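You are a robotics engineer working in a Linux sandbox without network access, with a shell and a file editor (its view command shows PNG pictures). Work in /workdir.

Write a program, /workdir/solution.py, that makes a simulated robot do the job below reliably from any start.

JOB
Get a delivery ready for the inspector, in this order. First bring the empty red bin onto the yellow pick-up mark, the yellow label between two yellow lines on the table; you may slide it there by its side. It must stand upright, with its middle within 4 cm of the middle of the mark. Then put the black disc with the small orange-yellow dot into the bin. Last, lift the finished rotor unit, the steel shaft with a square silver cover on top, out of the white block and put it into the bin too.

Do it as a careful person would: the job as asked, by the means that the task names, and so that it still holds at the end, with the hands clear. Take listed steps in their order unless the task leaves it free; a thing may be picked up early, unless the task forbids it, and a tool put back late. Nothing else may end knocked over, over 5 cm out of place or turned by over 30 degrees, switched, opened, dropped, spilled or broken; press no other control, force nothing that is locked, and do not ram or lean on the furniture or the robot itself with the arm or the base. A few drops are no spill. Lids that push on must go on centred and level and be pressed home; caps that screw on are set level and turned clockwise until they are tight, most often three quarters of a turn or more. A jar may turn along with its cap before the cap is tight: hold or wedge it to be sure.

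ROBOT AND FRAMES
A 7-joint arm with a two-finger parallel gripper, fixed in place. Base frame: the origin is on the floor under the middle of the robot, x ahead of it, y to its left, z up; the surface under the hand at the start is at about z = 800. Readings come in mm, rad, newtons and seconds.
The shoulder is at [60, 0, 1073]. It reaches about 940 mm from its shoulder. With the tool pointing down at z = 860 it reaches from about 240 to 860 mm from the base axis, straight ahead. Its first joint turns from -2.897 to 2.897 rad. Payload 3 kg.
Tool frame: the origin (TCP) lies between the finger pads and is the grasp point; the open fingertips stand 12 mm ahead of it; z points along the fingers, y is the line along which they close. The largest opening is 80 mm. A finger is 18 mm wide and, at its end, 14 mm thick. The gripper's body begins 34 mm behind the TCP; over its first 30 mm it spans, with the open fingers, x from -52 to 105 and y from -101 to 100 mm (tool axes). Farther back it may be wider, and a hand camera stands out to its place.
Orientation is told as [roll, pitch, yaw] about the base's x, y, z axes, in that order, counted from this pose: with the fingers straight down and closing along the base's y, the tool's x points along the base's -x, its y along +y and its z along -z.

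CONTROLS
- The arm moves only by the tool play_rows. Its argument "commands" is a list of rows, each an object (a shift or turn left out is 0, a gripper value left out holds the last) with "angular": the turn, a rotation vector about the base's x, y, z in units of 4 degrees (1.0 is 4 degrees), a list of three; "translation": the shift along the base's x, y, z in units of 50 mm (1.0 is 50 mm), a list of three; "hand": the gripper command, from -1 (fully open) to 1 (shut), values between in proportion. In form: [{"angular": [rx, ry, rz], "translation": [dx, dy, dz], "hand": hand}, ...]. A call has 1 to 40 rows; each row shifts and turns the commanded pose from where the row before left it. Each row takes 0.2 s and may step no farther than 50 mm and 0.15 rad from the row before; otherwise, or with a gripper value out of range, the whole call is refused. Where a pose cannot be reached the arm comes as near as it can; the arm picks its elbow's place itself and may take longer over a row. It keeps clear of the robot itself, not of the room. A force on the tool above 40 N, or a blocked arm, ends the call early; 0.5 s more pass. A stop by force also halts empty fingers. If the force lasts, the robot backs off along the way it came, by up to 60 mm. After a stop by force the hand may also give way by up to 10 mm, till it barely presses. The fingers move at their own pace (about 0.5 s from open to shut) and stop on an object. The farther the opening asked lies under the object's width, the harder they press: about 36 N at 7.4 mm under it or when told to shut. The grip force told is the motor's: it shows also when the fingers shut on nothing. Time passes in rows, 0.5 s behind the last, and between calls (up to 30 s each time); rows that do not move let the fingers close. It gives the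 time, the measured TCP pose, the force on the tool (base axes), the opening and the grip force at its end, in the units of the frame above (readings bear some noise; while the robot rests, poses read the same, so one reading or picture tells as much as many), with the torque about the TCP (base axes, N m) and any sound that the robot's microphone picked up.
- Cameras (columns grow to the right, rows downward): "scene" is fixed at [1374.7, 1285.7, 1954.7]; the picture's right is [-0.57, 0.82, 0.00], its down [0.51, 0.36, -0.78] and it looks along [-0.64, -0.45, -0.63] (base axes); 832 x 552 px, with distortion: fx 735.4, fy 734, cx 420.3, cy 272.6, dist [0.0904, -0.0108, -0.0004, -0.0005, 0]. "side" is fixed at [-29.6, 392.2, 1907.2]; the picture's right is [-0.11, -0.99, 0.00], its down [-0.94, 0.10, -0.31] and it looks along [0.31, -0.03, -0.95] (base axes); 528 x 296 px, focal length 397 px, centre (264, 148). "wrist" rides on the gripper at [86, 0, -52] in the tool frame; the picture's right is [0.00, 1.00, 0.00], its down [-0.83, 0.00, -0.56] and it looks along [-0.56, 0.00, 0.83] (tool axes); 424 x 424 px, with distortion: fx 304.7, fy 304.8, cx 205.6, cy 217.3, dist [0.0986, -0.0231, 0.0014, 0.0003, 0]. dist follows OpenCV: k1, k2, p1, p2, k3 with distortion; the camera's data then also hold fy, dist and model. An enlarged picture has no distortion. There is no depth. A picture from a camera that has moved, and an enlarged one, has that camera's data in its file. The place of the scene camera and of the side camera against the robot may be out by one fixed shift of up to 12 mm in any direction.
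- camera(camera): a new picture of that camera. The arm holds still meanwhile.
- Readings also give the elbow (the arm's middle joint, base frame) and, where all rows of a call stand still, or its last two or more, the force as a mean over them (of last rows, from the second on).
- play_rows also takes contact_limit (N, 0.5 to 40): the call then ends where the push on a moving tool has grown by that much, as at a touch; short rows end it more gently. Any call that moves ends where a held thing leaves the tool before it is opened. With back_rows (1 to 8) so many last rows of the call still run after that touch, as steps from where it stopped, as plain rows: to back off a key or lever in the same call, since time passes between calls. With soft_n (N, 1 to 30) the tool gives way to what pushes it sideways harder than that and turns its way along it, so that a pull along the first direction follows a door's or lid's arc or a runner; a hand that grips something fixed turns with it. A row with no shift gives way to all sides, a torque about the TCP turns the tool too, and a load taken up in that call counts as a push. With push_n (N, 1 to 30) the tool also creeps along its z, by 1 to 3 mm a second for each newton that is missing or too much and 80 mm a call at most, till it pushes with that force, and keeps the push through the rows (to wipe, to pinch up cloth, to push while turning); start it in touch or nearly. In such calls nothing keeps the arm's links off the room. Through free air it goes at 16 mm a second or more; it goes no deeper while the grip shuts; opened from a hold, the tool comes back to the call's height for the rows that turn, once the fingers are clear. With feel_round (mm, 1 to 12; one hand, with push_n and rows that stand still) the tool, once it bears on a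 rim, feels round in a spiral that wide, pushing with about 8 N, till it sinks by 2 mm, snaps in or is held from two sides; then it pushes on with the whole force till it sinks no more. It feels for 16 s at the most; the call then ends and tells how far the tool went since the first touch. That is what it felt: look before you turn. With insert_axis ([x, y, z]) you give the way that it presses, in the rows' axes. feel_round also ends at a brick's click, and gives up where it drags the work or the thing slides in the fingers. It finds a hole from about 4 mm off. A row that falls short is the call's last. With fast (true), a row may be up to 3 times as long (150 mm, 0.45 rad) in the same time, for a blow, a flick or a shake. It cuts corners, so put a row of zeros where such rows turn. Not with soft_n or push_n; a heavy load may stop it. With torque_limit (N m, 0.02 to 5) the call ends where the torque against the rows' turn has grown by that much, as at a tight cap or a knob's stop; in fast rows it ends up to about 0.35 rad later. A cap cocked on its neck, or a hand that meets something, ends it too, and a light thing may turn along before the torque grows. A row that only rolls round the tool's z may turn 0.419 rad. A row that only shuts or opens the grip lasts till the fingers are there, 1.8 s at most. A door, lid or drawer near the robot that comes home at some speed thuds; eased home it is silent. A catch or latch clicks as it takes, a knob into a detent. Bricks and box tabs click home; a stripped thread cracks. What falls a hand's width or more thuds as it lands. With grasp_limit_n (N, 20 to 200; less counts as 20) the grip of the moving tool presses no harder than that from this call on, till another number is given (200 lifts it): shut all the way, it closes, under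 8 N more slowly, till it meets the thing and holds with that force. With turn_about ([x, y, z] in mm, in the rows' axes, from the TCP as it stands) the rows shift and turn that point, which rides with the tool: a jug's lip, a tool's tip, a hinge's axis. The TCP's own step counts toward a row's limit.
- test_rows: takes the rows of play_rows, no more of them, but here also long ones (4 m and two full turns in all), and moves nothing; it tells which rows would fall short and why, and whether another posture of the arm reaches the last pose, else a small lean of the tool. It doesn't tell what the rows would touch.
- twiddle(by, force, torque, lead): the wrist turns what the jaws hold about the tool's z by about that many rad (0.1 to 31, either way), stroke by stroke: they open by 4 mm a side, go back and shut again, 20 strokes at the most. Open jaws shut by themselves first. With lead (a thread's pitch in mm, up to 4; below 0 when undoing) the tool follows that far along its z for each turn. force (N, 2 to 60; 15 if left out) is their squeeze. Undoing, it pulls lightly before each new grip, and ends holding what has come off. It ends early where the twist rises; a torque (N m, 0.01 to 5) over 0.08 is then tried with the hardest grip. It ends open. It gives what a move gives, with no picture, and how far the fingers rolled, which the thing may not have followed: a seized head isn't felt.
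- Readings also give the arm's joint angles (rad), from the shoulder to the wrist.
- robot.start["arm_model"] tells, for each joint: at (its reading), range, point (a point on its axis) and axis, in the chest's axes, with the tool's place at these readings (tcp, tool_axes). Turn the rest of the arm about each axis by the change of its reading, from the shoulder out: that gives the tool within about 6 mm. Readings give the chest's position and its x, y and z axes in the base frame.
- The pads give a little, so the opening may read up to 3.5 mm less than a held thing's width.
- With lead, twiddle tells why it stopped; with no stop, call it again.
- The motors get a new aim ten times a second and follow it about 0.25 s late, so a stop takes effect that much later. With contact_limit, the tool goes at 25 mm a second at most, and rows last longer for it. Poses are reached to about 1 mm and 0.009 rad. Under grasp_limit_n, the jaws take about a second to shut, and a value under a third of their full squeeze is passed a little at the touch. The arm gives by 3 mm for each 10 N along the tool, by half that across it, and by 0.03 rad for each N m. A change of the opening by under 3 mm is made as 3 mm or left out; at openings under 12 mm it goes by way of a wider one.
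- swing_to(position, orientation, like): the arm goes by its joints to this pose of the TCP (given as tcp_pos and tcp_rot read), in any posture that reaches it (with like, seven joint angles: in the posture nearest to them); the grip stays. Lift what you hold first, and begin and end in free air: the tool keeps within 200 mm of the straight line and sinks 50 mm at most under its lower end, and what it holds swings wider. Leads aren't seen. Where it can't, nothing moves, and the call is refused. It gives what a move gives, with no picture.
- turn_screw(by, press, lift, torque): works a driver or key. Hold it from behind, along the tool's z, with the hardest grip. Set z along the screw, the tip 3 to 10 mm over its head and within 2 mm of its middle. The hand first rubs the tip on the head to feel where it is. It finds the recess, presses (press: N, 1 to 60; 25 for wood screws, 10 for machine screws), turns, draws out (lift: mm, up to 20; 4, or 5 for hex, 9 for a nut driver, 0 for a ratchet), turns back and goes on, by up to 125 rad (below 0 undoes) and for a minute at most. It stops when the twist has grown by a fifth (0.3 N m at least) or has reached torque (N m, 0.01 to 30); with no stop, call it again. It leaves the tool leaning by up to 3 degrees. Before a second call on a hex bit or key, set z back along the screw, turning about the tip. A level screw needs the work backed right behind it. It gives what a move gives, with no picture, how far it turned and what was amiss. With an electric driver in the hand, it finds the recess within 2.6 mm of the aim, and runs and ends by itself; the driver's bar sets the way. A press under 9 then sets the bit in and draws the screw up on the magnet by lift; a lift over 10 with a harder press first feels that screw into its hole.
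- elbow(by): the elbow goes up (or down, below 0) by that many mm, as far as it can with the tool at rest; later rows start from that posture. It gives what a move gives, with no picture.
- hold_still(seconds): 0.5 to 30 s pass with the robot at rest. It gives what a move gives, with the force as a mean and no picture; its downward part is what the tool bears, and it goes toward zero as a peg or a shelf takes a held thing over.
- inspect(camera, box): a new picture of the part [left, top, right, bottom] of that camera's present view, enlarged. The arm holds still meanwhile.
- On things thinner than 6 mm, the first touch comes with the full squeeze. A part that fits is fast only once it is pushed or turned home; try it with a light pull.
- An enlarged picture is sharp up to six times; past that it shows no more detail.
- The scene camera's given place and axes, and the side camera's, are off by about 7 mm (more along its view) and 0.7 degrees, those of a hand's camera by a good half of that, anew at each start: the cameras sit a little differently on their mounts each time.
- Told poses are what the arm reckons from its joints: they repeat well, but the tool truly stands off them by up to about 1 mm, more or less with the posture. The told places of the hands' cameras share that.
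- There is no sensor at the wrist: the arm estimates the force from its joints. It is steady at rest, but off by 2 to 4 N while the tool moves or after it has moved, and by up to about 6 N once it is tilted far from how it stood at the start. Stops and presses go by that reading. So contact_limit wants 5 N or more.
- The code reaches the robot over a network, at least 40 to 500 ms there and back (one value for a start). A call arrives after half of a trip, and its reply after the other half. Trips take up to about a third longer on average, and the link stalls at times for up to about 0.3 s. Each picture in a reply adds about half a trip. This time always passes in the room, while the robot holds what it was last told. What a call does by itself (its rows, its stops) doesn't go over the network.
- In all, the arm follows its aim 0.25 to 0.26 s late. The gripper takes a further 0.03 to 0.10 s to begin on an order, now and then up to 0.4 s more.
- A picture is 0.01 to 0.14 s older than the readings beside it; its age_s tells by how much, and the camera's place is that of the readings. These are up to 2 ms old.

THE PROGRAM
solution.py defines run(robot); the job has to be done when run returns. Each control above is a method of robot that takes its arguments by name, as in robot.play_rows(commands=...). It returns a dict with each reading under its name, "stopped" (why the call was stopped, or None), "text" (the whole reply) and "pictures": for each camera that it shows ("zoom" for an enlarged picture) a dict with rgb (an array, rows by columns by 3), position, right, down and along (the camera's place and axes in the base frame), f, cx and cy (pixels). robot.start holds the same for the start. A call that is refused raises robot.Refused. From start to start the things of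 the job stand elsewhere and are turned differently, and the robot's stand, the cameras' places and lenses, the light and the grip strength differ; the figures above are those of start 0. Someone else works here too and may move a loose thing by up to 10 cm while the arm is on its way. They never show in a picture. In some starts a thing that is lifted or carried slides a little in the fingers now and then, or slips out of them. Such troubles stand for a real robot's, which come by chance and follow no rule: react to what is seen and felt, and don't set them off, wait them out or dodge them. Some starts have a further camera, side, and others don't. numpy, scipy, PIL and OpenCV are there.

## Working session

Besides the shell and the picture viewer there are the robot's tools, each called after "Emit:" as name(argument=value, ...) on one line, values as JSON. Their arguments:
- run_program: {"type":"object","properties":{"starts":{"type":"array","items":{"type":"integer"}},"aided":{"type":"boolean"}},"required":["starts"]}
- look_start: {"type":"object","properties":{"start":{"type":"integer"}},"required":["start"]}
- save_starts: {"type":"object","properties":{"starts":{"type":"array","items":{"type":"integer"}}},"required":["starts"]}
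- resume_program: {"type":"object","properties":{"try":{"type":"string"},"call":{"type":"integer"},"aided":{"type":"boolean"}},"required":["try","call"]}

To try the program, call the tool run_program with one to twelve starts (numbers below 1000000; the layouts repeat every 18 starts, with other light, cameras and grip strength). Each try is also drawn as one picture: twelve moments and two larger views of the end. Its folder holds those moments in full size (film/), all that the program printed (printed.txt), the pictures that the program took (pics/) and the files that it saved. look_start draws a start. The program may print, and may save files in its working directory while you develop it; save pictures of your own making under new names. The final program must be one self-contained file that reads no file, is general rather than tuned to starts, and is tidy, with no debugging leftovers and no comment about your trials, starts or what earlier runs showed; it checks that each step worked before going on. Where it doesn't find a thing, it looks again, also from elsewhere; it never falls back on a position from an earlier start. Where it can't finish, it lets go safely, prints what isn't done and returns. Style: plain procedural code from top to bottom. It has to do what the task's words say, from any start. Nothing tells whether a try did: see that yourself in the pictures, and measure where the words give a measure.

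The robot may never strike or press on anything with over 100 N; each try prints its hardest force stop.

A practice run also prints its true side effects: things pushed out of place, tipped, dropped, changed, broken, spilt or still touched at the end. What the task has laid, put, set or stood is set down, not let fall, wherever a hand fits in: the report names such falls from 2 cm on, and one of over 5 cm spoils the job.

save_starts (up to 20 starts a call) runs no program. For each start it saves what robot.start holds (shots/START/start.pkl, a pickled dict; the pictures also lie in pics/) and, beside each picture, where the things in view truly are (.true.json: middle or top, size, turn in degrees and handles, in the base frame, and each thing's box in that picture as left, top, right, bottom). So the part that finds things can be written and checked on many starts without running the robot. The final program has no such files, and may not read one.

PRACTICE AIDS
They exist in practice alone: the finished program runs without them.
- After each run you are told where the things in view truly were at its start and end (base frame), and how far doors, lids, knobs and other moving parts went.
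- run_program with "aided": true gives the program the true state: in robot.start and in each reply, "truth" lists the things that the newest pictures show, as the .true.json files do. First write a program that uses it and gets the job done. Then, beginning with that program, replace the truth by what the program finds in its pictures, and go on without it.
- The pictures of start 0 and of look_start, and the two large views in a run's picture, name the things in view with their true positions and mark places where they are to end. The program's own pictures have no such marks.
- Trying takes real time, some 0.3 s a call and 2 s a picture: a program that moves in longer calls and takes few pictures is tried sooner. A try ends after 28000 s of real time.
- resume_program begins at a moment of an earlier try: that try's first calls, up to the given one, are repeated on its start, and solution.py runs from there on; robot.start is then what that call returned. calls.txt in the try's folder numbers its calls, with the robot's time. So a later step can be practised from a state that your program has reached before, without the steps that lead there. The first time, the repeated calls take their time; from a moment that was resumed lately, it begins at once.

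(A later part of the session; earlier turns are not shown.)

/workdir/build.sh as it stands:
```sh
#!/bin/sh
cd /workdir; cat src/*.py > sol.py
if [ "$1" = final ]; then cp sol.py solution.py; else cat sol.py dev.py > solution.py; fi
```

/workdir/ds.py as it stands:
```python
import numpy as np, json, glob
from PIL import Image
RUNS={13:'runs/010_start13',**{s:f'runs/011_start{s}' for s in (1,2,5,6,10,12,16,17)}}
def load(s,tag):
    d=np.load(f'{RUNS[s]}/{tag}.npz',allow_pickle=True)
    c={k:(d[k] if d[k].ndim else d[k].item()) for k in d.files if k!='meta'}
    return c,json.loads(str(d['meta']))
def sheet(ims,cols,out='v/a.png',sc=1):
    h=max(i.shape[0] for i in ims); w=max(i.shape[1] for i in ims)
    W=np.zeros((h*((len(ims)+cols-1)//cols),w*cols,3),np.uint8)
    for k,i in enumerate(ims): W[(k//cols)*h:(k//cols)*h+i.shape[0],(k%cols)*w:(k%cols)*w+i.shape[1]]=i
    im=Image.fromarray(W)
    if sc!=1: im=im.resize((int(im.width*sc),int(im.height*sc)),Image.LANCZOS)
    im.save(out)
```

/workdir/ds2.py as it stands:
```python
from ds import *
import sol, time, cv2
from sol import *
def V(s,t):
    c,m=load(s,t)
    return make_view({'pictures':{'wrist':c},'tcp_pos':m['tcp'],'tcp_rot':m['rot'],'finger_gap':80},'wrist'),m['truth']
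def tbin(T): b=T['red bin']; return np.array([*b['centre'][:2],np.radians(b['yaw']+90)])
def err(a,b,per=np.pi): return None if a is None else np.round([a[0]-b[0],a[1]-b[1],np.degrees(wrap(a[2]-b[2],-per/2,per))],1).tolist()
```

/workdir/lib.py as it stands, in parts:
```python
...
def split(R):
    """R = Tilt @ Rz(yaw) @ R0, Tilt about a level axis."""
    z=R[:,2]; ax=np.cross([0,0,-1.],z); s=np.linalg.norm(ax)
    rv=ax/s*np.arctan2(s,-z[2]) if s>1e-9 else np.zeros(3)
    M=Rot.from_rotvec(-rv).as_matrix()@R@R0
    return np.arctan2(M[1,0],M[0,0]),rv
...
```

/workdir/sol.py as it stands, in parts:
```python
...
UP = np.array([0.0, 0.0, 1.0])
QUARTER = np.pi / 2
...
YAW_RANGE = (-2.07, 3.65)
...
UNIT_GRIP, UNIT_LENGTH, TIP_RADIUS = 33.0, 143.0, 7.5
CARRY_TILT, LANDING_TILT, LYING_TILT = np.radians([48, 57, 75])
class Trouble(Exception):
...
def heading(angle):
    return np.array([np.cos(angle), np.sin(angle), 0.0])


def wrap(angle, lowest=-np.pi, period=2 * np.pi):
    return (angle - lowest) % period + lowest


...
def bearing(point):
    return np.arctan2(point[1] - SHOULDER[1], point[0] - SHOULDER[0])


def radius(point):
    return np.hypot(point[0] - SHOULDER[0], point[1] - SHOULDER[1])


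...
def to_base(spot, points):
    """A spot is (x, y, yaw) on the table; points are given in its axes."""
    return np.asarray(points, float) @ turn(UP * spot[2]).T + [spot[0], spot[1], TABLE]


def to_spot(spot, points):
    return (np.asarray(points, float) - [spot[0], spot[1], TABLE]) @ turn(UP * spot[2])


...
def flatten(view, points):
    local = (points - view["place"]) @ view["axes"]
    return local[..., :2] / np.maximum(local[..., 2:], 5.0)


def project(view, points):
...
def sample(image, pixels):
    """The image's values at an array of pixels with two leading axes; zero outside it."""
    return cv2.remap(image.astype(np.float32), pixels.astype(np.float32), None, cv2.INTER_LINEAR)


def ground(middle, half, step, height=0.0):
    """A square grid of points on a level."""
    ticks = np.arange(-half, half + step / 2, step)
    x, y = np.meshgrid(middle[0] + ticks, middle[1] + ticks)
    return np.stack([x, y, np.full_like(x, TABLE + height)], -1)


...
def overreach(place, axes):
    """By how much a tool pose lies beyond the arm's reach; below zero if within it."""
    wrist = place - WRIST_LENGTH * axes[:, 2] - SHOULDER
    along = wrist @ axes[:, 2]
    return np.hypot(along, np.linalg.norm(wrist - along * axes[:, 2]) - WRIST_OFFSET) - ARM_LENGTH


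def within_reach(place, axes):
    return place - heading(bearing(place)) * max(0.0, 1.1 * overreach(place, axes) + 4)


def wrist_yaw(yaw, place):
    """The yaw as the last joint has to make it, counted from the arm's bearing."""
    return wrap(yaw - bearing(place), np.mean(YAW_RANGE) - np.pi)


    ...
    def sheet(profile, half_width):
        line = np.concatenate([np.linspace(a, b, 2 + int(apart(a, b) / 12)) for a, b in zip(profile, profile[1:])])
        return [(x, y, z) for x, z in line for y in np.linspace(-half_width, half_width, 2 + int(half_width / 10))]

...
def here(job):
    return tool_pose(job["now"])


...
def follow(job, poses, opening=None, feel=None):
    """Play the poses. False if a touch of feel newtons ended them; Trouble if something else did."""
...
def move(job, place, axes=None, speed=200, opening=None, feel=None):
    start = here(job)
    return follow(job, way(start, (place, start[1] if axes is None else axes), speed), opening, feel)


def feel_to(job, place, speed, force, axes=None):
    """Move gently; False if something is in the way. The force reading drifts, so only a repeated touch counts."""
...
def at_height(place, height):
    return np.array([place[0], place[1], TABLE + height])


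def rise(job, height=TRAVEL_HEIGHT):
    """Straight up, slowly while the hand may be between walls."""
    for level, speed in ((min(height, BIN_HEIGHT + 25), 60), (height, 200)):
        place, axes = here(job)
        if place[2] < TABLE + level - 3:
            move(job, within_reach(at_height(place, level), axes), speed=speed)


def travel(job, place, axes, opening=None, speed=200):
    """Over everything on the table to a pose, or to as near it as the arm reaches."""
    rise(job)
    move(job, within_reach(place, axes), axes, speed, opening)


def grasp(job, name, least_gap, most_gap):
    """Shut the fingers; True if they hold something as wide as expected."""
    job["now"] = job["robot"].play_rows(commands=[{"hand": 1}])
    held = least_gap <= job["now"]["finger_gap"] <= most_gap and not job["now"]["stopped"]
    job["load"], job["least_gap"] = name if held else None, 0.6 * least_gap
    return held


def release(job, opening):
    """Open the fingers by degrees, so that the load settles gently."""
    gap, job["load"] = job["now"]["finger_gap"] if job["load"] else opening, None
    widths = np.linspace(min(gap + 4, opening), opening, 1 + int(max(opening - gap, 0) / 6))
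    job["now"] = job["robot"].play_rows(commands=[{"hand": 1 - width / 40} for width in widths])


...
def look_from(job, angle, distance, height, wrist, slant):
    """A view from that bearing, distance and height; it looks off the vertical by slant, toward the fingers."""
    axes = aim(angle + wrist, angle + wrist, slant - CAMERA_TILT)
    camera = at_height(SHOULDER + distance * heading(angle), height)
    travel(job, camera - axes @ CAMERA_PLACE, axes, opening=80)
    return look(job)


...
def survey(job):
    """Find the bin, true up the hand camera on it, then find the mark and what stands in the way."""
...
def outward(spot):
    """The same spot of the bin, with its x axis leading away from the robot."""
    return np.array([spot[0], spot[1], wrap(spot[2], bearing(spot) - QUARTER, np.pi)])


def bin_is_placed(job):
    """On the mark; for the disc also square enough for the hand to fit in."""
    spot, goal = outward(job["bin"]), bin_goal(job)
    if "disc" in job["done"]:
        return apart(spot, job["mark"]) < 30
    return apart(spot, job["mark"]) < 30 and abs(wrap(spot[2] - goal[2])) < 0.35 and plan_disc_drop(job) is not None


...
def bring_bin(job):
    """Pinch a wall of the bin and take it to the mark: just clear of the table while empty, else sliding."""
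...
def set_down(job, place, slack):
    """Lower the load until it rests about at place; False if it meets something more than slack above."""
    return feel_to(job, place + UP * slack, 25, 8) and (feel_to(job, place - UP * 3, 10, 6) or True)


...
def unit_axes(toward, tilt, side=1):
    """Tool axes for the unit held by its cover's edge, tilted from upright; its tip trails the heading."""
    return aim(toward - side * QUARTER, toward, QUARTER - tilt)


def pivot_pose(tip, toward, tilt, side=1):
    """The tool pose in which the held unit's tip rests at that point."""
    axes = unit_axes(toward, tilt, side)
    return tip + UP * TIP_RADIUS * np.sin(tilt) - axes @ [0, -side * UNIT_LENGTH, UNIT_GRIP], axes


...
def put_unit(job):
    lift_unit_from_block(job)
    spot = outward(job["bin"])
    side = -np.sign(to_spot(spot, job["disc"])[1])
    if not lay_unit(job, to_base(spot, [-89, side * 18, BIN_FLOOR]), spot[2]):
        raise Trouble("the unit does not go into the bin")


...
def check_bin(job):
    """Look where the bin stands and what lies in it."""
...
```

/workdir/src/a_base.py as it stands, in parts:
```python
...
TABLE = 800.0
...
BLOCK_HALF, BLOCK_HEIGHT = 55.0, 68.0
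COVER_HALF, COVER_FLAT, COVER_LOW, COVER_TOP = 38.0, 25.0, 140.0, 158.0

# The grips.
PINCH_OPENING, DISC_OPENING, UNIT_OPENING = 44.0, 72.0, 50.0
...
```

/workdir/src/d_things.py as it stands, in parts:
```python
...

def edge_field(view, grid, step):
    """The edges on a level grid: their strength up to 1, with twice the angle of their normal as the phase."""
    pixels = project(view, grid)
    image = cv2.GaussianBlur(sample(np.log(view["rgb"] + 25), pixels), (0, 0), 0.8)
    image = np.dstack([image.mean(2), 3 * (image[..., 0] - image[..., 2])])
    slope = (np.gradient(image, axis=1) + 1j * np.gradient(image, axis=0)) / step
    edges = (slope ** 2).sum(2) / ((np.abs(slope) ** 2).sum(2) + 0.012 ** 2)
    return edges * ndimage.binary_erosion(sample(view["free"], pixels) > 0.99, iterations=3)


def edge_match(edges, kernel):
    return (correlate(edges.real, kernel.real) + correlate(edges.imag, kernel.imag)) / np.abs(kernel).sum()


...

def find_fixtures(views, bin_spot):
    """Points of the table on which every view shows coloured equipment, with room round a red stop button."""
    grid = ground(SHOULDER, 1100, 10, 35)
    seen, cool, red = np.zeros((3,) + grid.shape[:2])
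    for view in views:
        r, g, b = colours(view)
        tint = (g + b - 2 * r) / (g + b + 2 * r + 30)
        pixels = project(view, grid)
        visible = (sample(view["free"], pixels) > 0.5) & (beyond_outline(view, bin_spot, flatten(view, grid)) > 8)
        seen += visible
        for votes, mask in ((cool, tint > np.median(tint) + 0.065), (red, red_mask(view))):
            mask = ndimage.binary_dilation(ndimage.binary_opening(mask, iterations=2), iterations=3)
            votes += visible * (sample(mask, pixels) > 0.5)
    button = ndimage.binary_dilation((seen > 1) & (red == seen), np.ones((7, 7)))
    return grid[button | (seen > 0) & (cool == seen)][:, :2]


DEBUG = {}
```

View /workdir/start0/pics/000_scene.png

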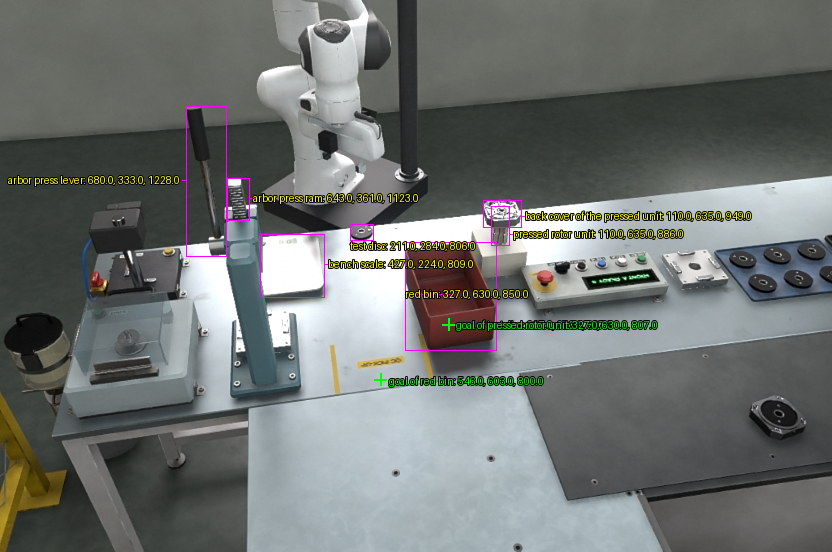

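```bash
cd /workdir; cat > x4.py <<'E'
def run(robot):
    import pickle
    job = {"robot": robot, "now": robot.start, "mount": np.zeros(6), "load": None, "disc": None, "done": set()}
    data = []
    def things(r): tr = r["truth"]; return {t['name']: t for t in (tr['things'] if isinstance(tr, dict) else tr)}
    def unit():
        D = things(job['now'])
        if 'back cover of the pressed unit' not in D or 'pressed rotor unit' not in D: D = things(robot.camera(camera='wrist'))
        u = D['pressed rotor unit']; c = D['back cover of the pressed unit']; ax = np.array(c['centre'], float) - u['centre']; ax = np.array(c['axis']) / np.linalg.norm(c['axis'])
        return np.array(u['centre']) - 80 * ax, ax
    def record(p, tag):
        r = np.clip(radius(p), 400, 700); a = bearing(p); vs = []
        for da, dr in ((0, 50), (-100, -100), (100, -100)):
            vs.append(look_from(job, a + da / r, r + dr, 420, QUARTER, 0.0))
        tip, ax = unit(); D = things(job['now'])
        data.append(dict(views=[dict(v, rgb=v['rgb'].astype(np.uint8)) for v in vs], tip=tip, axis=ax, near=p, truth=D, bin=job['bin'], block=job['block'], tag=tag)); pickle.dump(data, open('fallen.pkl', 'wb'))
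        print(tag, 'tip', (to_spot(job['mark'], tip)).round().astype(int).tolist(), 'tilt', round(np.degrees(np.arccos(ax[2]))), 'head', round(np.degrees(wrap(np.arctan2(ax[1], ax[0]) - job['mark'][2]))), end='; ')
        return tip, ax
    survey(job); bring_bin(job); check_bin(job)
    for _ in range(3):
        if not bin_is_placed(job):
            try: bring_bin(job)
            except Trouble: pass
            check_bin(job)
    print('block', to_spot(job['mark'], at_height(job['block'], 0)).round()); job['disc'] = to_base(outward(job['bin']), [0, 30, 0])
    hole = np.array(job['block']); state = 'block'
    for k in range(22):
        try:
            if state == 'block':
                job['cover'] = job['block'].copy(); t0 = job['now']['clock']; state = 'lying'; tag = 'laid'
                put_unit(job)
            else:
                p = here(job)[0]; rise(job); tip, ax = record(p, tag); tilt = np.arccos(ax[2]); toward = np.arctan2(ax[1], ax[0]); tag = 'again'
                if tilt < 0.2 and tip[2] < 815: state = 'block'; print(); continue
                if tilt > 2.0: print('upside down'); return
                side = 1 if YAW_RANGE[0] + .2 < wrist_yaw(toward - QUARTER, tip) < 2.0 else -1
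                tip = tip - UP * TIP_RADIUS * np.sin(tilt)
                p, R = pivot_pose(tip, toward, tilt, side)
                travel(job, at_height(p - R[:, 2] * 45, 230), R, opening=44); move(job, p - R[:, 2] * 45, R, speed=100); ok = feel_to(job, p, 25, 8, R) and grasp(job, 'unit', 14, 32)
                if not ok: release(job, 44); print('miss', round(overreach(p, R))); continue
                if tilt > CARRY_TILT: follow(job, [pivot_pose(tip, toward, t, side) for t in np.linspace(tilt, 1.0, 8)])
                move(job, within_reach(at_height(here(job)[0], 250), here(job)[1]), speed=80)
                toward = job['mark'][2] + np.pi
                if side == -1:
                    move(job, *pivot_pose(to_base(job['mark'], [-20, -330, 130]), job['mark'][2] + 2.4, CARRY_TILT, side), speed=120)
                    tip = to_base(job['mark'], [-20, -330, 0]); set_down(job, pivot_pose(tip, job['mark'][2] + 2.4, CARRY_TILT, side)[0], 10)
                    release(job, 44); tag = 'flop'; print('flop'); continue
                move(job, *pivot_pose(at_height(hole, 130) - 80 * heading(toward), toward, CARRY_TILT), speed=120)
                move(job, *pivot_pose(at_height(hole, 85), toward, 0.0), speed=100)
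                tip, ax = unit(); D = things(job['now']); b = D['white unit stand']['centre'] if 'white unit stand' in D else hole
                p = here(job)[0] + [b[0] - tip[0], b[1] - tip[1], 0]; move(job, p, speed=25)
                ok = feel_to(job, p - UP * (tip[2] - 808), 25, 10); release(job, 50); move(job, here(job)[0] - 60 * heading(toward), speed=50)
                move(job, here(job)[0] + UP * 100, unit_axes(toward, QUARTER)); tag = 'back'; print('back', ok)
                if ok: state = 'block'
        except Trouble as t:
            tag = ('slip1' if tag == 'laid' else 'slip2') if 'slipped' in str(t) else str(t)[:30]; print('[', tag, to_spot(job['mark'], here(job)[0]).round().astype(int).tolist(), end=' ] ')
            if job['load']: release(job, 44)
E
cat sol.py x4.py > solution.py
```

```text
(no output)
```

Emit:
run_program(starts=[15,5], aided=true)

```text
start 15: the program crashed; ended at 26 s after 13 calls; force stops 0; side effects: red bin is still touched; picture: runs/019_start15/film.png
truly, at the start (base frame, mm): red bin middle [355.0, 321.0, 850.0], turned -57.0 degrees; yellow pick-up mark top [511.0, 638.0, 800.0], turned -45.0 degrees; test disc middle [49.0, 440.0, 806.0], turned 35.0 degrees; pressed rotor unit middle [170.0, 575.0, 886.0], turned -45.0 degrees; gauge probe middle [632.0, 4.0, 955.0], slid to -0.0 (shut 0.0, open 60.0); arbor press ram middle [608.0, 396.0, 1123.0], slid to 0.0 (shut 0.0, open 39.0); arbor press lever middle [644.0, 368.0, 1228.0], turned to -0.0 degrees (shut 0.0, open 90.0); bench scale middle [487.0, 163.0, 809.0], turned -45.0 degrees; bench scale tare button middle [465.0, 64.0, 819.0], slid to -0.0 (shut 0.0, open 2.0); gauge measure button middle [540.0, 19.0, 842.0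], slid to -0.0 (shut 0.0, open 4.0); gauge air valve middle [711.0, -18.0, 852.0], turned to 0.0 degrees (shut 0.0, open 90.0); balancer start button middle [799.0, 127.0, 897.0], slid to -0.0 (shut 0.0, open 4.0); balancer lid middle [818.0, 252.0, 939.0], turned to -0.0 degrees (shut 0.0, open 95.0); balancer power switch middle [777.0, 98.0, 850.0], turned to 0.0 degrees (shut 0.0, open 90.0); balancer spindle middle [820.0, 255.0, 915.0], turned to 0.0 degrees (shut 0.0, open 360.0)
truly, at the end (base frame, mm): red bin middle [322.0, 401.0, 850.0], turned -56.0 degrees; yellow pick-up mark top [511.0, 638.0, 800.0], turned -45.0 degrees; test disc middle [49.0, 440.0, 806.0], turned 35.0 degrees; pressed rotor unit middle [170.0, 575.0, 886.0], turned -45.0 degrees; bench scale middle [487.0, 163.0, 809.0], turned -45.0 degrees; bench scale tare button middle [465.0, 64.0, 819.0], slid to -0.0 (shut 0.0, open 2.0); back cover of the pressed unit middle [170.0, 575.0, 949.0], turned to 0.0 degrees (shut 0.0, open 360.0); white unit stand middle [170.0, 575.0, 834.0], turned -45.0 degrees; gauge measure button middle [540.0, 19.0, 842.0], slid to -0.0 (shut 0.0, open 4.0); arbor press ram middle [608.0, 396.0, 1123.0], slid to 0.0 (shut 0.0, open 39.0)
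truly, parts that move: gauge probe slides from 0 (shut) to 60 (open) mm: -0 at the start, -0 to -0 on the way, -0 at the end; arbor press ram slides from 0 (shut) to 39 (open) mm: 0 at the start, 0 to 0 on the way, 0 at the end; arbor press lever turns from 0 (shut) to 90 (open) degrees: -0 at the start, -0 to -0 on the way, -0 at the end; bench scale tare button slides from 0 (shut) to 2 (open) mm: -0 at the start, -0 to -0 on the way, -0 at the end; gauge measure button slides from 0 (shut) to 4 (open) mm: -0 at the start, -0 to -0 on the way, -0 at the end; gauge air valve turns from 0 (shut) to 90 (open) degrees: 0 at the start, 0 to 0 on the way, 0 at the end; balancer start button slides from 0 (shut) to 4 (open) mm: -0 at the start, -0 to -0 on the way, -0 at the end; balancer lid turns from 0 (shut) to 95 (open) degrees: -0 at the start, -0 to -0 on the way, -0 at the end
Traceback (most recent call last):
  File "solution.py", line 946, in run
    survey(job); bring_bin(job); check_bin(job)
                 ~~~~~~~~~^^^^^
  File "solution.py", line 737, in bring_bin
    raise Trouble("the fingers met something above the bin's wall")
<run_path>.Trouble: the fingers met something above the bin's wall

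start 5: the program crashed; ended at 49 s after 19 calls; force stops 0; side effects: red bin is still touched; picture: runs/019_start5/film.png
truly, at the start (base frame, mm): red bin middle [475.0, 412.0, 850.0], turned 11.0 degrees; yellow pick-up mark top [617.0, 602.0, 800.0], turned -45.0 degrees; test disc middle [187.0, 491.0, 806.0], turned 134.0 degrees; pressed rotor unit middle [268.0, 548.0, 886.0], turned -45.0 degrees; bench scale tare button middle [563.0, 37.0, 819.0], slid to -0.0 (shut 0.0, open 2.0); bench scale middle [585.0, 136.0, 809.0], turned -45.0 degrees; arbor press ram middle [714.0, 361.0, 1123.0], slid to 0.0 (shut 0.0, open 39.0); gauge measure button middle [646.0, -16.0, 842.0], slid to -0.0 (shut 0.0, open 4.0); arbor press lever middle [751.0, 333.0, 1228.0], turned to -0.0 degrees (shut 0.0, open 90.0); gauge probe middle [738.0, -31.0, 955.0], slid to -0.0 (shut 0.0, open 60.0)
truly, at the end (base frame, mm): red bin middle [397.0, 389.0, 850.0], turned 13.0 degrees; yellow pick-up mark top [617.0, 602.0, 800.0], turned -45.0 degrees; test disc middle [187.0, 491.0, 806.0], turned 134.0 degrees; pressed rotor unit middle [268.0, 548.0, 886.0], turned -45.0 degrees; bench scale middle [585.0, 136.0, 809.0], turned -45.0 degrees; bench scale tare button middle [563.0, 37.0, 819.0], slid to -0.0 (shut 0.0, open 2.0); arbor press ram middle [714.0, 361.0, 1123.0], slid to 0.0 (shut 0.0, open 39.0); back cover of the pressed unit middle [268.0, 548.0, 949.0], turned to 0.0 degrees (shut 0.0, open 360.0); white unit stand middle [268.0, 548.0, 834.0], turned -45.0 degrees; arbor press lever middle [751.0, 333.0, 1228.0], turned to -0.0 degrees (shut 0.0, open 90.0); balancer lid middle [924.0, 217.0, 939.0], turned to -0.0 degrees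 (shut 0.0, open 95.0)
truly, parts that move: bench scale tare button slides from 0 (shut) to 2 (open) mm: -0 at the start, -0 to -0 on the way, -0 at the end; arbor press ram slides from 0 (shut) to 39 (open) mm: 0 at the start, 0 to 0 on the way, 0 at the end; gauge measure button slides from 0 (shut) to 4 (open) mm: -0 at the start, -0 to -0 on the way, -0 at the end; arbor press lever turns from 0 (shut) to 90 (open) degrees: -0 at the start, -0 to -0 on the way, -0 at the end; gauge probe slides from 0 (shut) to 60 (open) mm: -0 at the start, -0 to -0 on the way, -0 at the end; back cover of the pressed unit turns from 0 (shut) to 360 (open) degrees: 0 at the start, 0 to 0 on the way, 0 at the end; balancer lid turns from 0 (shut) to 95 (open) degrees: -0 at the start, -0 to -0 on the way, -0 at the end
Traceback (most recent call last):
  File "solution.py", line 946, in run
    survey(job); bring_bin(job); check_bin(job)
                 ~~~~~~~~~^^^^^
  File "solution.py", line 737, in bring_bin
    raise Trouble("the fingers met something above the bin's wall")
<run_path>.Trouble: the fingers met something above the bin's wall
```

```bash
cd /workdir; sed -i 's/    survey(job); bring_bin(job); check_bin(job)/    survey(job)/; s/for _ in range(3):$/for _ in range(5):/' x4.py; cat sol.py x4.py > solution.py
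```

```text
(no output)
```

Emit:
run_program(starts=[15,5], aided=true)

```text
start 15: the program ran to its end; ended at 820 s after 385 calls; force stops 0; side effects: pressed rotor unit was let fall 4 cm into its place; picture: runs/020_start15/film.png
truly, at the start (base frame, mm): red bin middle [355.0, 321.0, 850.0], turned -57.0 degrees; yellow pick-up mark top [511.0, 638.0, 800.0], turned -45.0 degrees; test disc middle [49.0, 440.0, 806.0], turned 35.0 degrees; pressed rotor unit middle [170.0, 575.0, 886.0], turned -45.0 degrees; gauge probe middle [632.0, 4.0, 955.0], slid to -0.0 (shut 0.0, open 60.0); arbor press ram middle [608.0, 396.0, 1123.0], slid to 0.0 (shut 0.0, open 39.0); arbor press lever middle [644.0, 368.0, 1228.0], turned to -0.0 degrees (shut 0.0, open 90.0); bench scale middle [487.0, 163.0, 809.0], turned -45.0 degrees; bench scale tare button middle [465.0, 64.0, 819.0], slid to -0.0 (shut 0.0, open 2.0); gauge measure button middle [540.0, 19.0, 842.0], slid to -0.0 (shut 0.0, open 4.0); gauge air valve middle [711.0, -18.0, 852.0], turned to 0.0 degrees (shut 0.0, open 90.0); balancer start button middle [799.0, 127.0, 897.0], slid to -0.0 (shut 0.0, open 4.0); balancer lid middle [818.0, 252.0, 939.0], turned to -0.0 degrees (shut 0.0, open 95.0); balancer power switch middle [777.0, 98.0, 850.0], turned to 0.0 degrees (shut 0.0, open 90.0); balancer spindle middle [820.0, 255.0, 915.0], turned to 0.0 degrees (shut 0.0, open 360.0)
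truly, at the end (base frame, mm): red bin middle [512.0, 633.0, 850.0], turned -45.0 degrees; yellow pick-up mark top [511.0, 638.0, 800.0], turned -45.0 degrees; test disc middle [49.0, 440.0, 806.0], turned 35.0 degrees; pressed rotor unit middle [170.0, 578.0, 886.0], turned -146.0 degrees; back cover of the pressed unit middle [170.0, 578.0, 949.0], turned to -119.6 degrees (shut 0.0, open 360.0); white unit stand middle [171.0, 574.0, 834.0], turned -45.0 degrees; red emergency stop middle [120.0, 820.0, 858.0], slid to 0.0 (shut 0.0, open 8.0); arbor press ram middle [608.0, 396.0, 1123.0], slid to 0.0 (shut 0.0, open 39.0); press power switch middle [54.0, 832.0, 844.0], turned to 90.0 degrees (shut 0.0, open 90.0)
truly, parts that move: gauge probe slides from 0 (shut) to 60 (open) mm: -0 at the start, -0 to -0 on the way, -0 at the end; arbor press ram slides from 0 (shut) to 39 (open) mm: 0 at the start, 0 to 0 on the way, 0 at the end; arbor press lever turns from 0 (shut) to 90 (open) degrees: -0 at the start, -0 to -0 on the way, -0 at the end; bench scale tare button slides from 0 (shut) to 2 (open) mm: -0 at the start, -0 to -0 on the way, -0 at the end; gauge measure button slides from 0 (shut) to 4 (open) mm: -0 at the start, -0 to -0 on the way, -0 at the end; gauge air valve turns from 0 (shut) to 90 (open) degrees: 0 at the start, 0 to 0 on the way, 0 at the end; balancer start button slides from 0 (shut) to 4 (open) mm: -0 at the start, -0 to -0 on the way, -0 at the end; balancer lid turns from 0 (shut) to 95 (open) degrees: -0 at the start, -0 to -0 on the way, -0 at the end
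block [-197. -297.    0.]
laid tip [20, -89, 13] tilt 77 head 89; [ slip2 [21, 14, 117] ] [ the arm was stopped: stopped i [21, 14, 124] ] the arm was stopped: stopped i tip [28, -85, 13] tilt 74 head 115; back True
laid tip [18, -84, 13] tilt 74 head 92; back True
laid tip [18, -85, 13] tilt 74 head 90; back True
laid tip [16, -86, 13] tilt 74 head 91; back True
laid tip [20, -86, 13] tilt 74 head 90; back False
back tip [-233, -317, 85] tilt 105 head -114; back True
laid tip [19, -87, 13] tilt 74 head 90; [ slip2 [20, 15, 119] ] slip2 tip [24, -104, 13] tilt 74 head 89; [ slip2 [-163, -295, 229] ] slip2 tip [-108, -296, 64] tilt 69 head -179; back True
laid tip [18, -89, 13] tilt 74 head 90; [ slip2 [19, 14, 120] ] slip2 tip [15, -111, 13] tilt 74 head 89; back True
laid tip [17, -85, 13] tilt 74 head 90; back True

start 5: the program ran to its end; ended at 906 s after 402 calls; force stops 0; side effects: none; picture: runs/020_start5/film.png
truly, at the start (base frame, mm): red bin middle [475.0, 412.0, 850.0], turned 11.0 degrees; yellow pick-up mark top [617.0, 602.0, 800.0], turned -45.0 degrees; test disc middle [187.0, 491.0, 806.0], turned 134.0 degrees; pressed rotor unit middle [268.0, 548.0, 886.0], turned -45.0 degrees; bench scale tare button middle [563.0, 37.0, 819.0], slid to -0.0 (shut 0.0, open 2.0); bench scale middle [585.0, 136.0, 809.0], turned -45.0 degrees; arbor press ram middle [714.0, 361.0, 1123.0], slid to 0.0 (shut 0.0, open 39.0); gauge measure button middle [646.0, -16.0, 842.0], slid to -0.0 (shut 0.0, open 4.0); arbor press lever middle [751.0, 333.0, 1228.0], turned to -0.0 degrees (shut 0.0, open 90.0); gauge probe middle [738.0, -31.0, 955.0], slid to -0.0 (shut 0.0, open 60.0)
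truly, at the end (base frame, mm): red bin middle [605.0, 584.0, 850.0], turned -45.0 degrees; yellow pick-up mark top [617.0, 602.0, 800.0], turned -45.0 degrees; test disc middle [187.0, 491.0, 806.0], turned 134.0 degrees; pressed rotor unit middle [52.0, 808.0, 827.0], turned 29.0 degrees; white unit stand middle [276.0, 542.0, 834.0], turned -48.0 degrees; arbor press ram middle [714.0, 361.0, 1123.0], slid to 0.0 (shut 0.0, open 39.0); red emergency stop middle [226.0, 785.0, 858.0], slid to 0.0 (shut 0.0, open 8.0); press power switch middle [160.0, 796.0, 844.0], turned to 90.0 degrees (shut 0.0, open 90.0)
truly, parts that move: bench scale tare button slides from 0 (shut) to 2 (open) mm: -0 at the start, -0 to -0 on the way, -0 at the end; arbor press ram slides from 0 (shut) to 39 (open) mm: 0 at the start, 0 to 0 on the way, 0 at the end; gauge measure button slides from 0 (shut) to 4 (open) mm: -0 at the start, -0 to -0 on the way, -0 at the end; arbor press lever turns from 0 (shut) to 90 (open) degrees: -0 at the start, -0 to -0 on the way, -0 at the end; gauge probe slides from 0 (shut) to 60 (open) mm: -0 at the start, -0 to -0 on the way, -0 at the end; back cover of the pressed unit turns from 0 (shut) to 360 (open) degrees: 0 at the start, -192.5 to 1.9 on the way, -165 at the end; balancer lid turns from 0 (shut) to 95 (open) degrees: -0 at the start, -0 to -0 on the way, -0 at the end; red emergency stop slides from 0 (shut) to 8 (open) mm: 0 at the start, 0 to 0 on the way, 0 at the end
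block [-205. -296.    0.]
laid tip [13, -107, 13] tilt 77 head 91; back True
laid tip [12, -106, 13] tilt 77 head 89; back True
laid tip [13, -107, 13] tilt 77 head 90; [ slip2 [13, -3, 118] ] slip2 tip [30, -98, 13] tilt 74 head 122; back True
laid tip [14, -105, 13] tilt 74 head 91; [ slip2 [13, -2, 123] ] slip2 tip [18, -130, 14] tilt 74 head 91; back True
laid tip [13, -107, 13] tilt 74 head 90; back True
laid tip [14, -104, 13] tilt 74 head 90; back True
laid tip [20, -106, 13] tilt 77 head 90; back True
laid tip [19, -108, 13] tilt 77 head 91; back True
laid tip [14, -108, 13] tilt 77 head 89; back True
laid tip [14, -109, 13] tilt 77 head 90; back False
```

```bash
cd /workdir
cat > fd.py <<'E'
import pickle,glob
from ds2 import *
def fallen(pat='runs/*/fallen.pkl'):
    D=[]
    for f in sorted(glob.glob(pat)):
        for d in pickle.load(open(f,'rb')):
            d['views']=[dict(v,rgb=v['rgb'].astype(np.float32)) for v in d['views']]; d['run']=f.split('/')[1]; D.append(d)
    return D
E
python - <<'E'
from fd import *
D=fallen(); print([(i,d['tag'][:5],round(np.degrees(np.arccos(d['axis'][2])))) for i,d in enumerate(D)])
ims=[]
for i in (1,6,9):
    d=D[i]
    for v in d['views']:
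        c=project(v,d['tip']+80*d['axis']); im=cv2.getRectSubPix(v['rgb'].astype(np.uint8),(170,170),tuple(map(float,c)))
        ims.append(cv2.resize(im,None,fx=2,fy=2,interpolation=cv2.INTER_CUBIC))
sheet(ims,3)
E
```

```text
[(0, 'laid', 77), (1, 'the a', 74), (2, 'laid', 74), (3, 'laid', 74), (4, 'laid', 74), (5, 'laid', 74), (6, 'back', 105), (7, 'laid', 74), (8, 'slip2', 74), (9, 'slip2', 69), (10, 'laid', 74), (11, 'slip2', 74), (12, 'laid', 74), (13, 'laid', 77), (14, 'laid', 77), (15, 'laid', 77), (16, 'slip2', 74), (17, 'laid', 74), (18, 'slip2', 74), (19, 'laid', 74), (20, 'laid', 74), (21, 'laid', 77), (22, 'laid', 77), (23, 'laid', 77), (24, 'laid', 77)]
```

View /workdir/v/a.png

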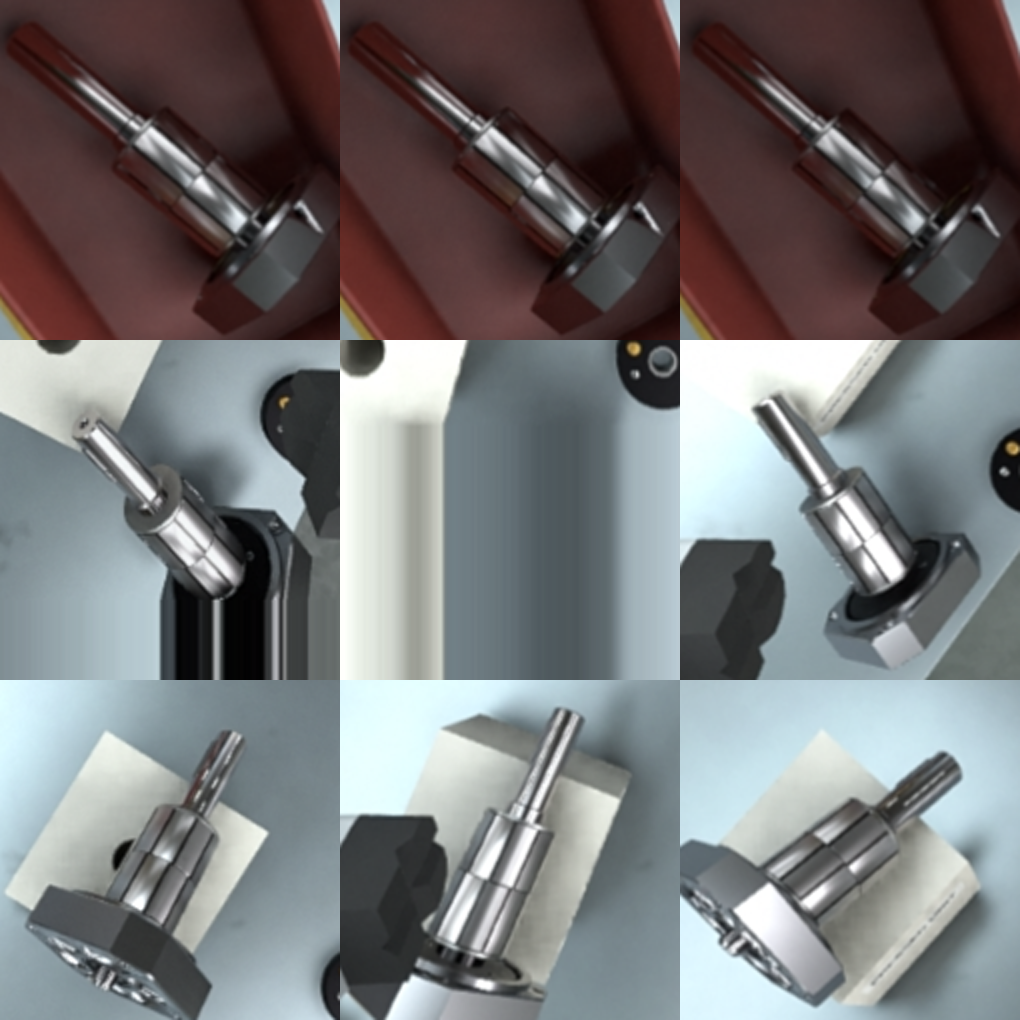

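```bash
cd /workdir; python - <<'E'
s=open('src/d_things.py').read()
a=s.index('def edge_field'); b=s.index('def edge_match')
s=s[:a]+'''def edges_of(rgb, free, step):
    """The edges of an image with step mm a cell: their strength up to 1, with twice their normal's angle as the phase."""
    image = cv2.GaussianBlur(np.log(rgb + 25), (0, 0), 0.8)
    image = np.dstack([image.mean(2), 3 * (image[..., 0] - image[..., 2])])
    slope = (np.gradient(image, axis=1) + 1j * np.gradient(image, axis=0)) / step
    edges = (slope ** 2).sum(2) / ((np.abs(slope) ** 2).sum(2) + 0.012 ** 2)
    return edges * ndimage.binary_erosion(free, iterations=3)


def edge_field(view, grid, step):
    pixels = project(view, grid)
    return edges_of(sample(view["rgb"], pixels), sample(view["free"], pixels) > 0.99, step)


'''+s[b:]
s=s.replace('''def find_fixtures''','''def unit_axis(toward, tilt):
    return np.stack([np.cos(toward) * np.sin(tilt), np.sin(toward) * np.sin(tilt), np.cos(tilt)], -1)


@cache
def unit_contour():
    """Rows of: height over the tip, radius, angle from the side facing the camera, 1 if it runs round, weight."""
    rows = []
    for side in (-QUARTER, QUARTER):
        rows += [(s, 7, side, 0, 1) for s in (5, 20, 35, 50)] + [(s, 18.5, side, 0, 1) for s in (67, 84, 102, 119)]
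        rows += [(s, 17, side, 0, -0.6) for s in (20, 50)] + [(s, 29, side, 0, -0.6) for s in (75, 105)]
        rows += [(s, 41, side * share, 1, 0.8) for s in (135, 152) for share in (0.15, 0.45)]
        rows += [(62, 18.5, side * 0.55, 1, 1.2), (93, 18.5, side * 0.3, 1, 0.5), (-12, 7, side, 0, -0.8)]
    return np.array(rows + [(0, 4, 0, 1, 1.5), (124, 18.5, 0, 1, 0.5)]).T


def unit_match(view, edges, states):
    """How well each state, (x, y, z of the core, heading, tilt), agrees with the edges of a view."""
    height, reach, angle, circles, weight = unit_contour()[..., None]
    core, axis = states[:, None, :3], unit_axis(states[:, None, 3], states[:, None, 4])
    side = np.cross(axis, view["place"] - core)
    side /= np.linalg.norm(side, axis=-1, keepdims=True)
    front = np.cross(side, axis)
    points = core + (height - UNIT_CORE) * axis + reach * (np.cos(angle) * front + np.sin(angle) * side)
    tangents = (1 - circles) * axis + circles * (np.cos(angle) * side - np.sin(angle) * front)
    run = (flatten(view, points + tangents) - flatten(view, points)) @ [1, 1j]
    found = sample(edges, project(view, points)) @ [1, 1j]
    return -(found * np.conj(run) / (run + 1e-12)).real @ weight[:, 0] / weight[weight > 0].sum()


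def find_fallen_unit(views, near, half):
    """The tip, heading and tilt of the unit where it lies or leans, from views that overlap; or None."""
    fields = [edges_of(view["rgb"], view["free"], 1.3) for view in views]
    fields = [np.dstack([field.real, field.imag]) for field in fields]
    cores = np.concatenate([ground(near, half, 7, height) for height in (30, 58, 86)])
    busy = sum(sample(cv2.GaussianBlur(np.hypot(*field.transpose(2, 0, 1)), (0, 0), 12), project(view, cores))
               for view, field in zip(views, fields))
    cores = cores.reshape(-1, 3)[np.argsort(-busy.ravel())[:1500]]
    states = np.array([[*core, toward, tilt] for core in cores for toward in np.arange(30) * np.pi / 15
                       for tilt in ((1.32,) if core[2] < TABLE + 40 else (1.15, 1.75))])
    random = np.random.default_rng(0)
    for spread in (1.0, 0.8, 0.6, 0.45, 0.3, 0.2, 0.12, 0.0):
        soft = [cv2.GaussianBlur(field, (0, 0), 0.5 + 1.5 * spread) for field in fields]
        score = np.concatenate([sum(unit_match(view, field, part) for view, field in zip(views, soft))
                                for part in np.array_split(states, 1 + len(states) // 5000)]) / len(views)
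        best = states[np.argsort(-score)[:40 + int(250 * spread)]]
        states = np.repeat(best, 25, 0)
        states = np.concatenate([best, states + random.normal(size=states.shape) * [5, 5, 10, 0.1, 0.18] * spread])
    core, (toward, tilt) = best[0, :3], best[0, 3:]
    DEBUG.update(unit=score.max())
    return (core - UNIT_CORE * unit_axis(toward, tilt), toward, tilt) if score.max() > 0.0 else None


def find_fixtures''')
open('src/d_things.py','w').write(s)
s=open('src/a_base.py').read()
s=s.replace("COVER_HALF, COVER_FLAT, COVER_LOW, COVER_TOP = 38.0, 25.0, 140.0, 158.0\n","COVER_HALF, COVER_FLAT, COVER_LOW, COVER_TOP = 38.0, 25.0, 140.0, 158.0\nUNIT_CORE = 93.0\n")
open('src/a_base.py','w').write(s)
E
./build.sh; cat > t7.py <<'E'
from fd import *
import sys
D=fallen(sys.argv[1] if len(sys.argv)>1 else 'runs/*/fallen.pkl'); step=int(sys.argv[2]) if len(sys.argv)>2 else 1
for i,d in list(enumerate(D))[::step]:
    t0=time.time(); f=find_fallen_unit(d['views'],d['near'],250); s=sol.DEBUG['unit']
    if f is None: print(i,'None',round(s,2)); continue
    ax=unit_axis(f[1],f[2]); e=f[0]+143*ax-d['tip']-143*d['axis']; a=d['axis']; sd=np.cross(UP,a); sd/=np.linalg.norm(sd)
    print(i,d['tag'][:5],'score %.2f'%s,'cover err along/side/up',(np.array([a,sd,np.cross(a,sd)])@e).round(),'head',round(np.degrees(wrap(f[1]-np.arctan2(a[1],a[0])))),'tilt',round(np.degrees(f[2])),round(np.degrees(np.arccos(a[2]))),'%.1fs'%(time.time()-t0))
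E
python t7.py
```

```text
0 laid score 0.73 cover err along/side/up [-2. -0.  2.] head 0 tilt 77 77 3.4s
1 the a score 0.73 cover err along/side/up [-2. -2. -1.] head -1 tilt 75 74 3.2s
2 laid score 0.74 cover err along/side/up [-3.  3. -5.] head 2 tilt 76 74 3.5s
3 laid score 0.74 cover err along/side/up [-3. -1. -6.] head 0 tilt 76 74 3.9s
4 laid score 0.77 cover err along/side/up [-1.  3.  4.] head 2 tilt 73 74 3.9s
5 laid score 0.72 cover err along/side/up [-3.  1. -4.] head 0 tilt 76 74 3.9s
6 back score 0.38 cover err along/side/up [-385.   62. -158.] head -76 tilt 102 105 3.9s
7 laid score 0.78 cover err along/side/up [-2.  5.  1.] head 3 tilt 74 74 3.6s
8 slip2 score 0.82 cover err along/side/up [-2.  2.  3.] head 1 tilt 74 74 3.3s
9 slip2 score 0.53 cover err along/side/up [0. 2. 0.] head 1 tilt 71 69 3.4s
10 laid score 0.76 cover err along/side/up [-3.  7.  2.] head 4 tilt 74 74 3.3s
11 slip2 score 0.75 cover err along/side/up [-0.  3. 14.] head 2 tilt 69 74 3.3s
12 laid score 0.74 cover err along/side/up [-2.  5. -0.] head 1 tilt 74 74 3.3s
13 laid score 0.74 cover err along/side/up [ 1. -0.  3.] head 0 tilt 76 77 3.5s
14 laid score 0.74 cover err along/side/up [ 1. -2. -0.] head -1 tilt 77 77 3.4s
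15 laid score 0.75 cover err along/side/up [-1. -3. -8.] head -1 tilt 84 77 3.3s
16 slip2 score 0.69 cover err along/side/up [ 1. -2. -0.] head -1 tilt 73 74 3.2s
17 laid score 0.74 cover err along/side/up [ 1. -2. -2.] head 0 tilt 75 74 3.4s
18 slip2 score 0.79 cover err along/side/up [-0. -1. -6.] head 0 tilt 76 74 3.1s
19 laid score 0.73 cover err along/side/up [ -0.  -4. -12.] head -1 tilt 79 74 3.2s
20 laid score 0.71 cover err along/side/up [-1. -1. -8.] head 1 tilt 77 74 3.3s
21 laid score 0.75 cover err along/side/up [ 1. -3.  4.] head -3 tilt 76 77 3.4s
22 laid score 0.76 cover err along/side/up [ 1. -5. -5.] head -2 tilt 79 77 3.6s
23 laid score 0.75 cover err along/side/up [ 1. -2. -4.] head 0 tilt 79 77 3.4s
24 laid score 0.77 cover err along/side/up [ 1.  0. -0.] head 1 tilt 76 77 3.4s
```

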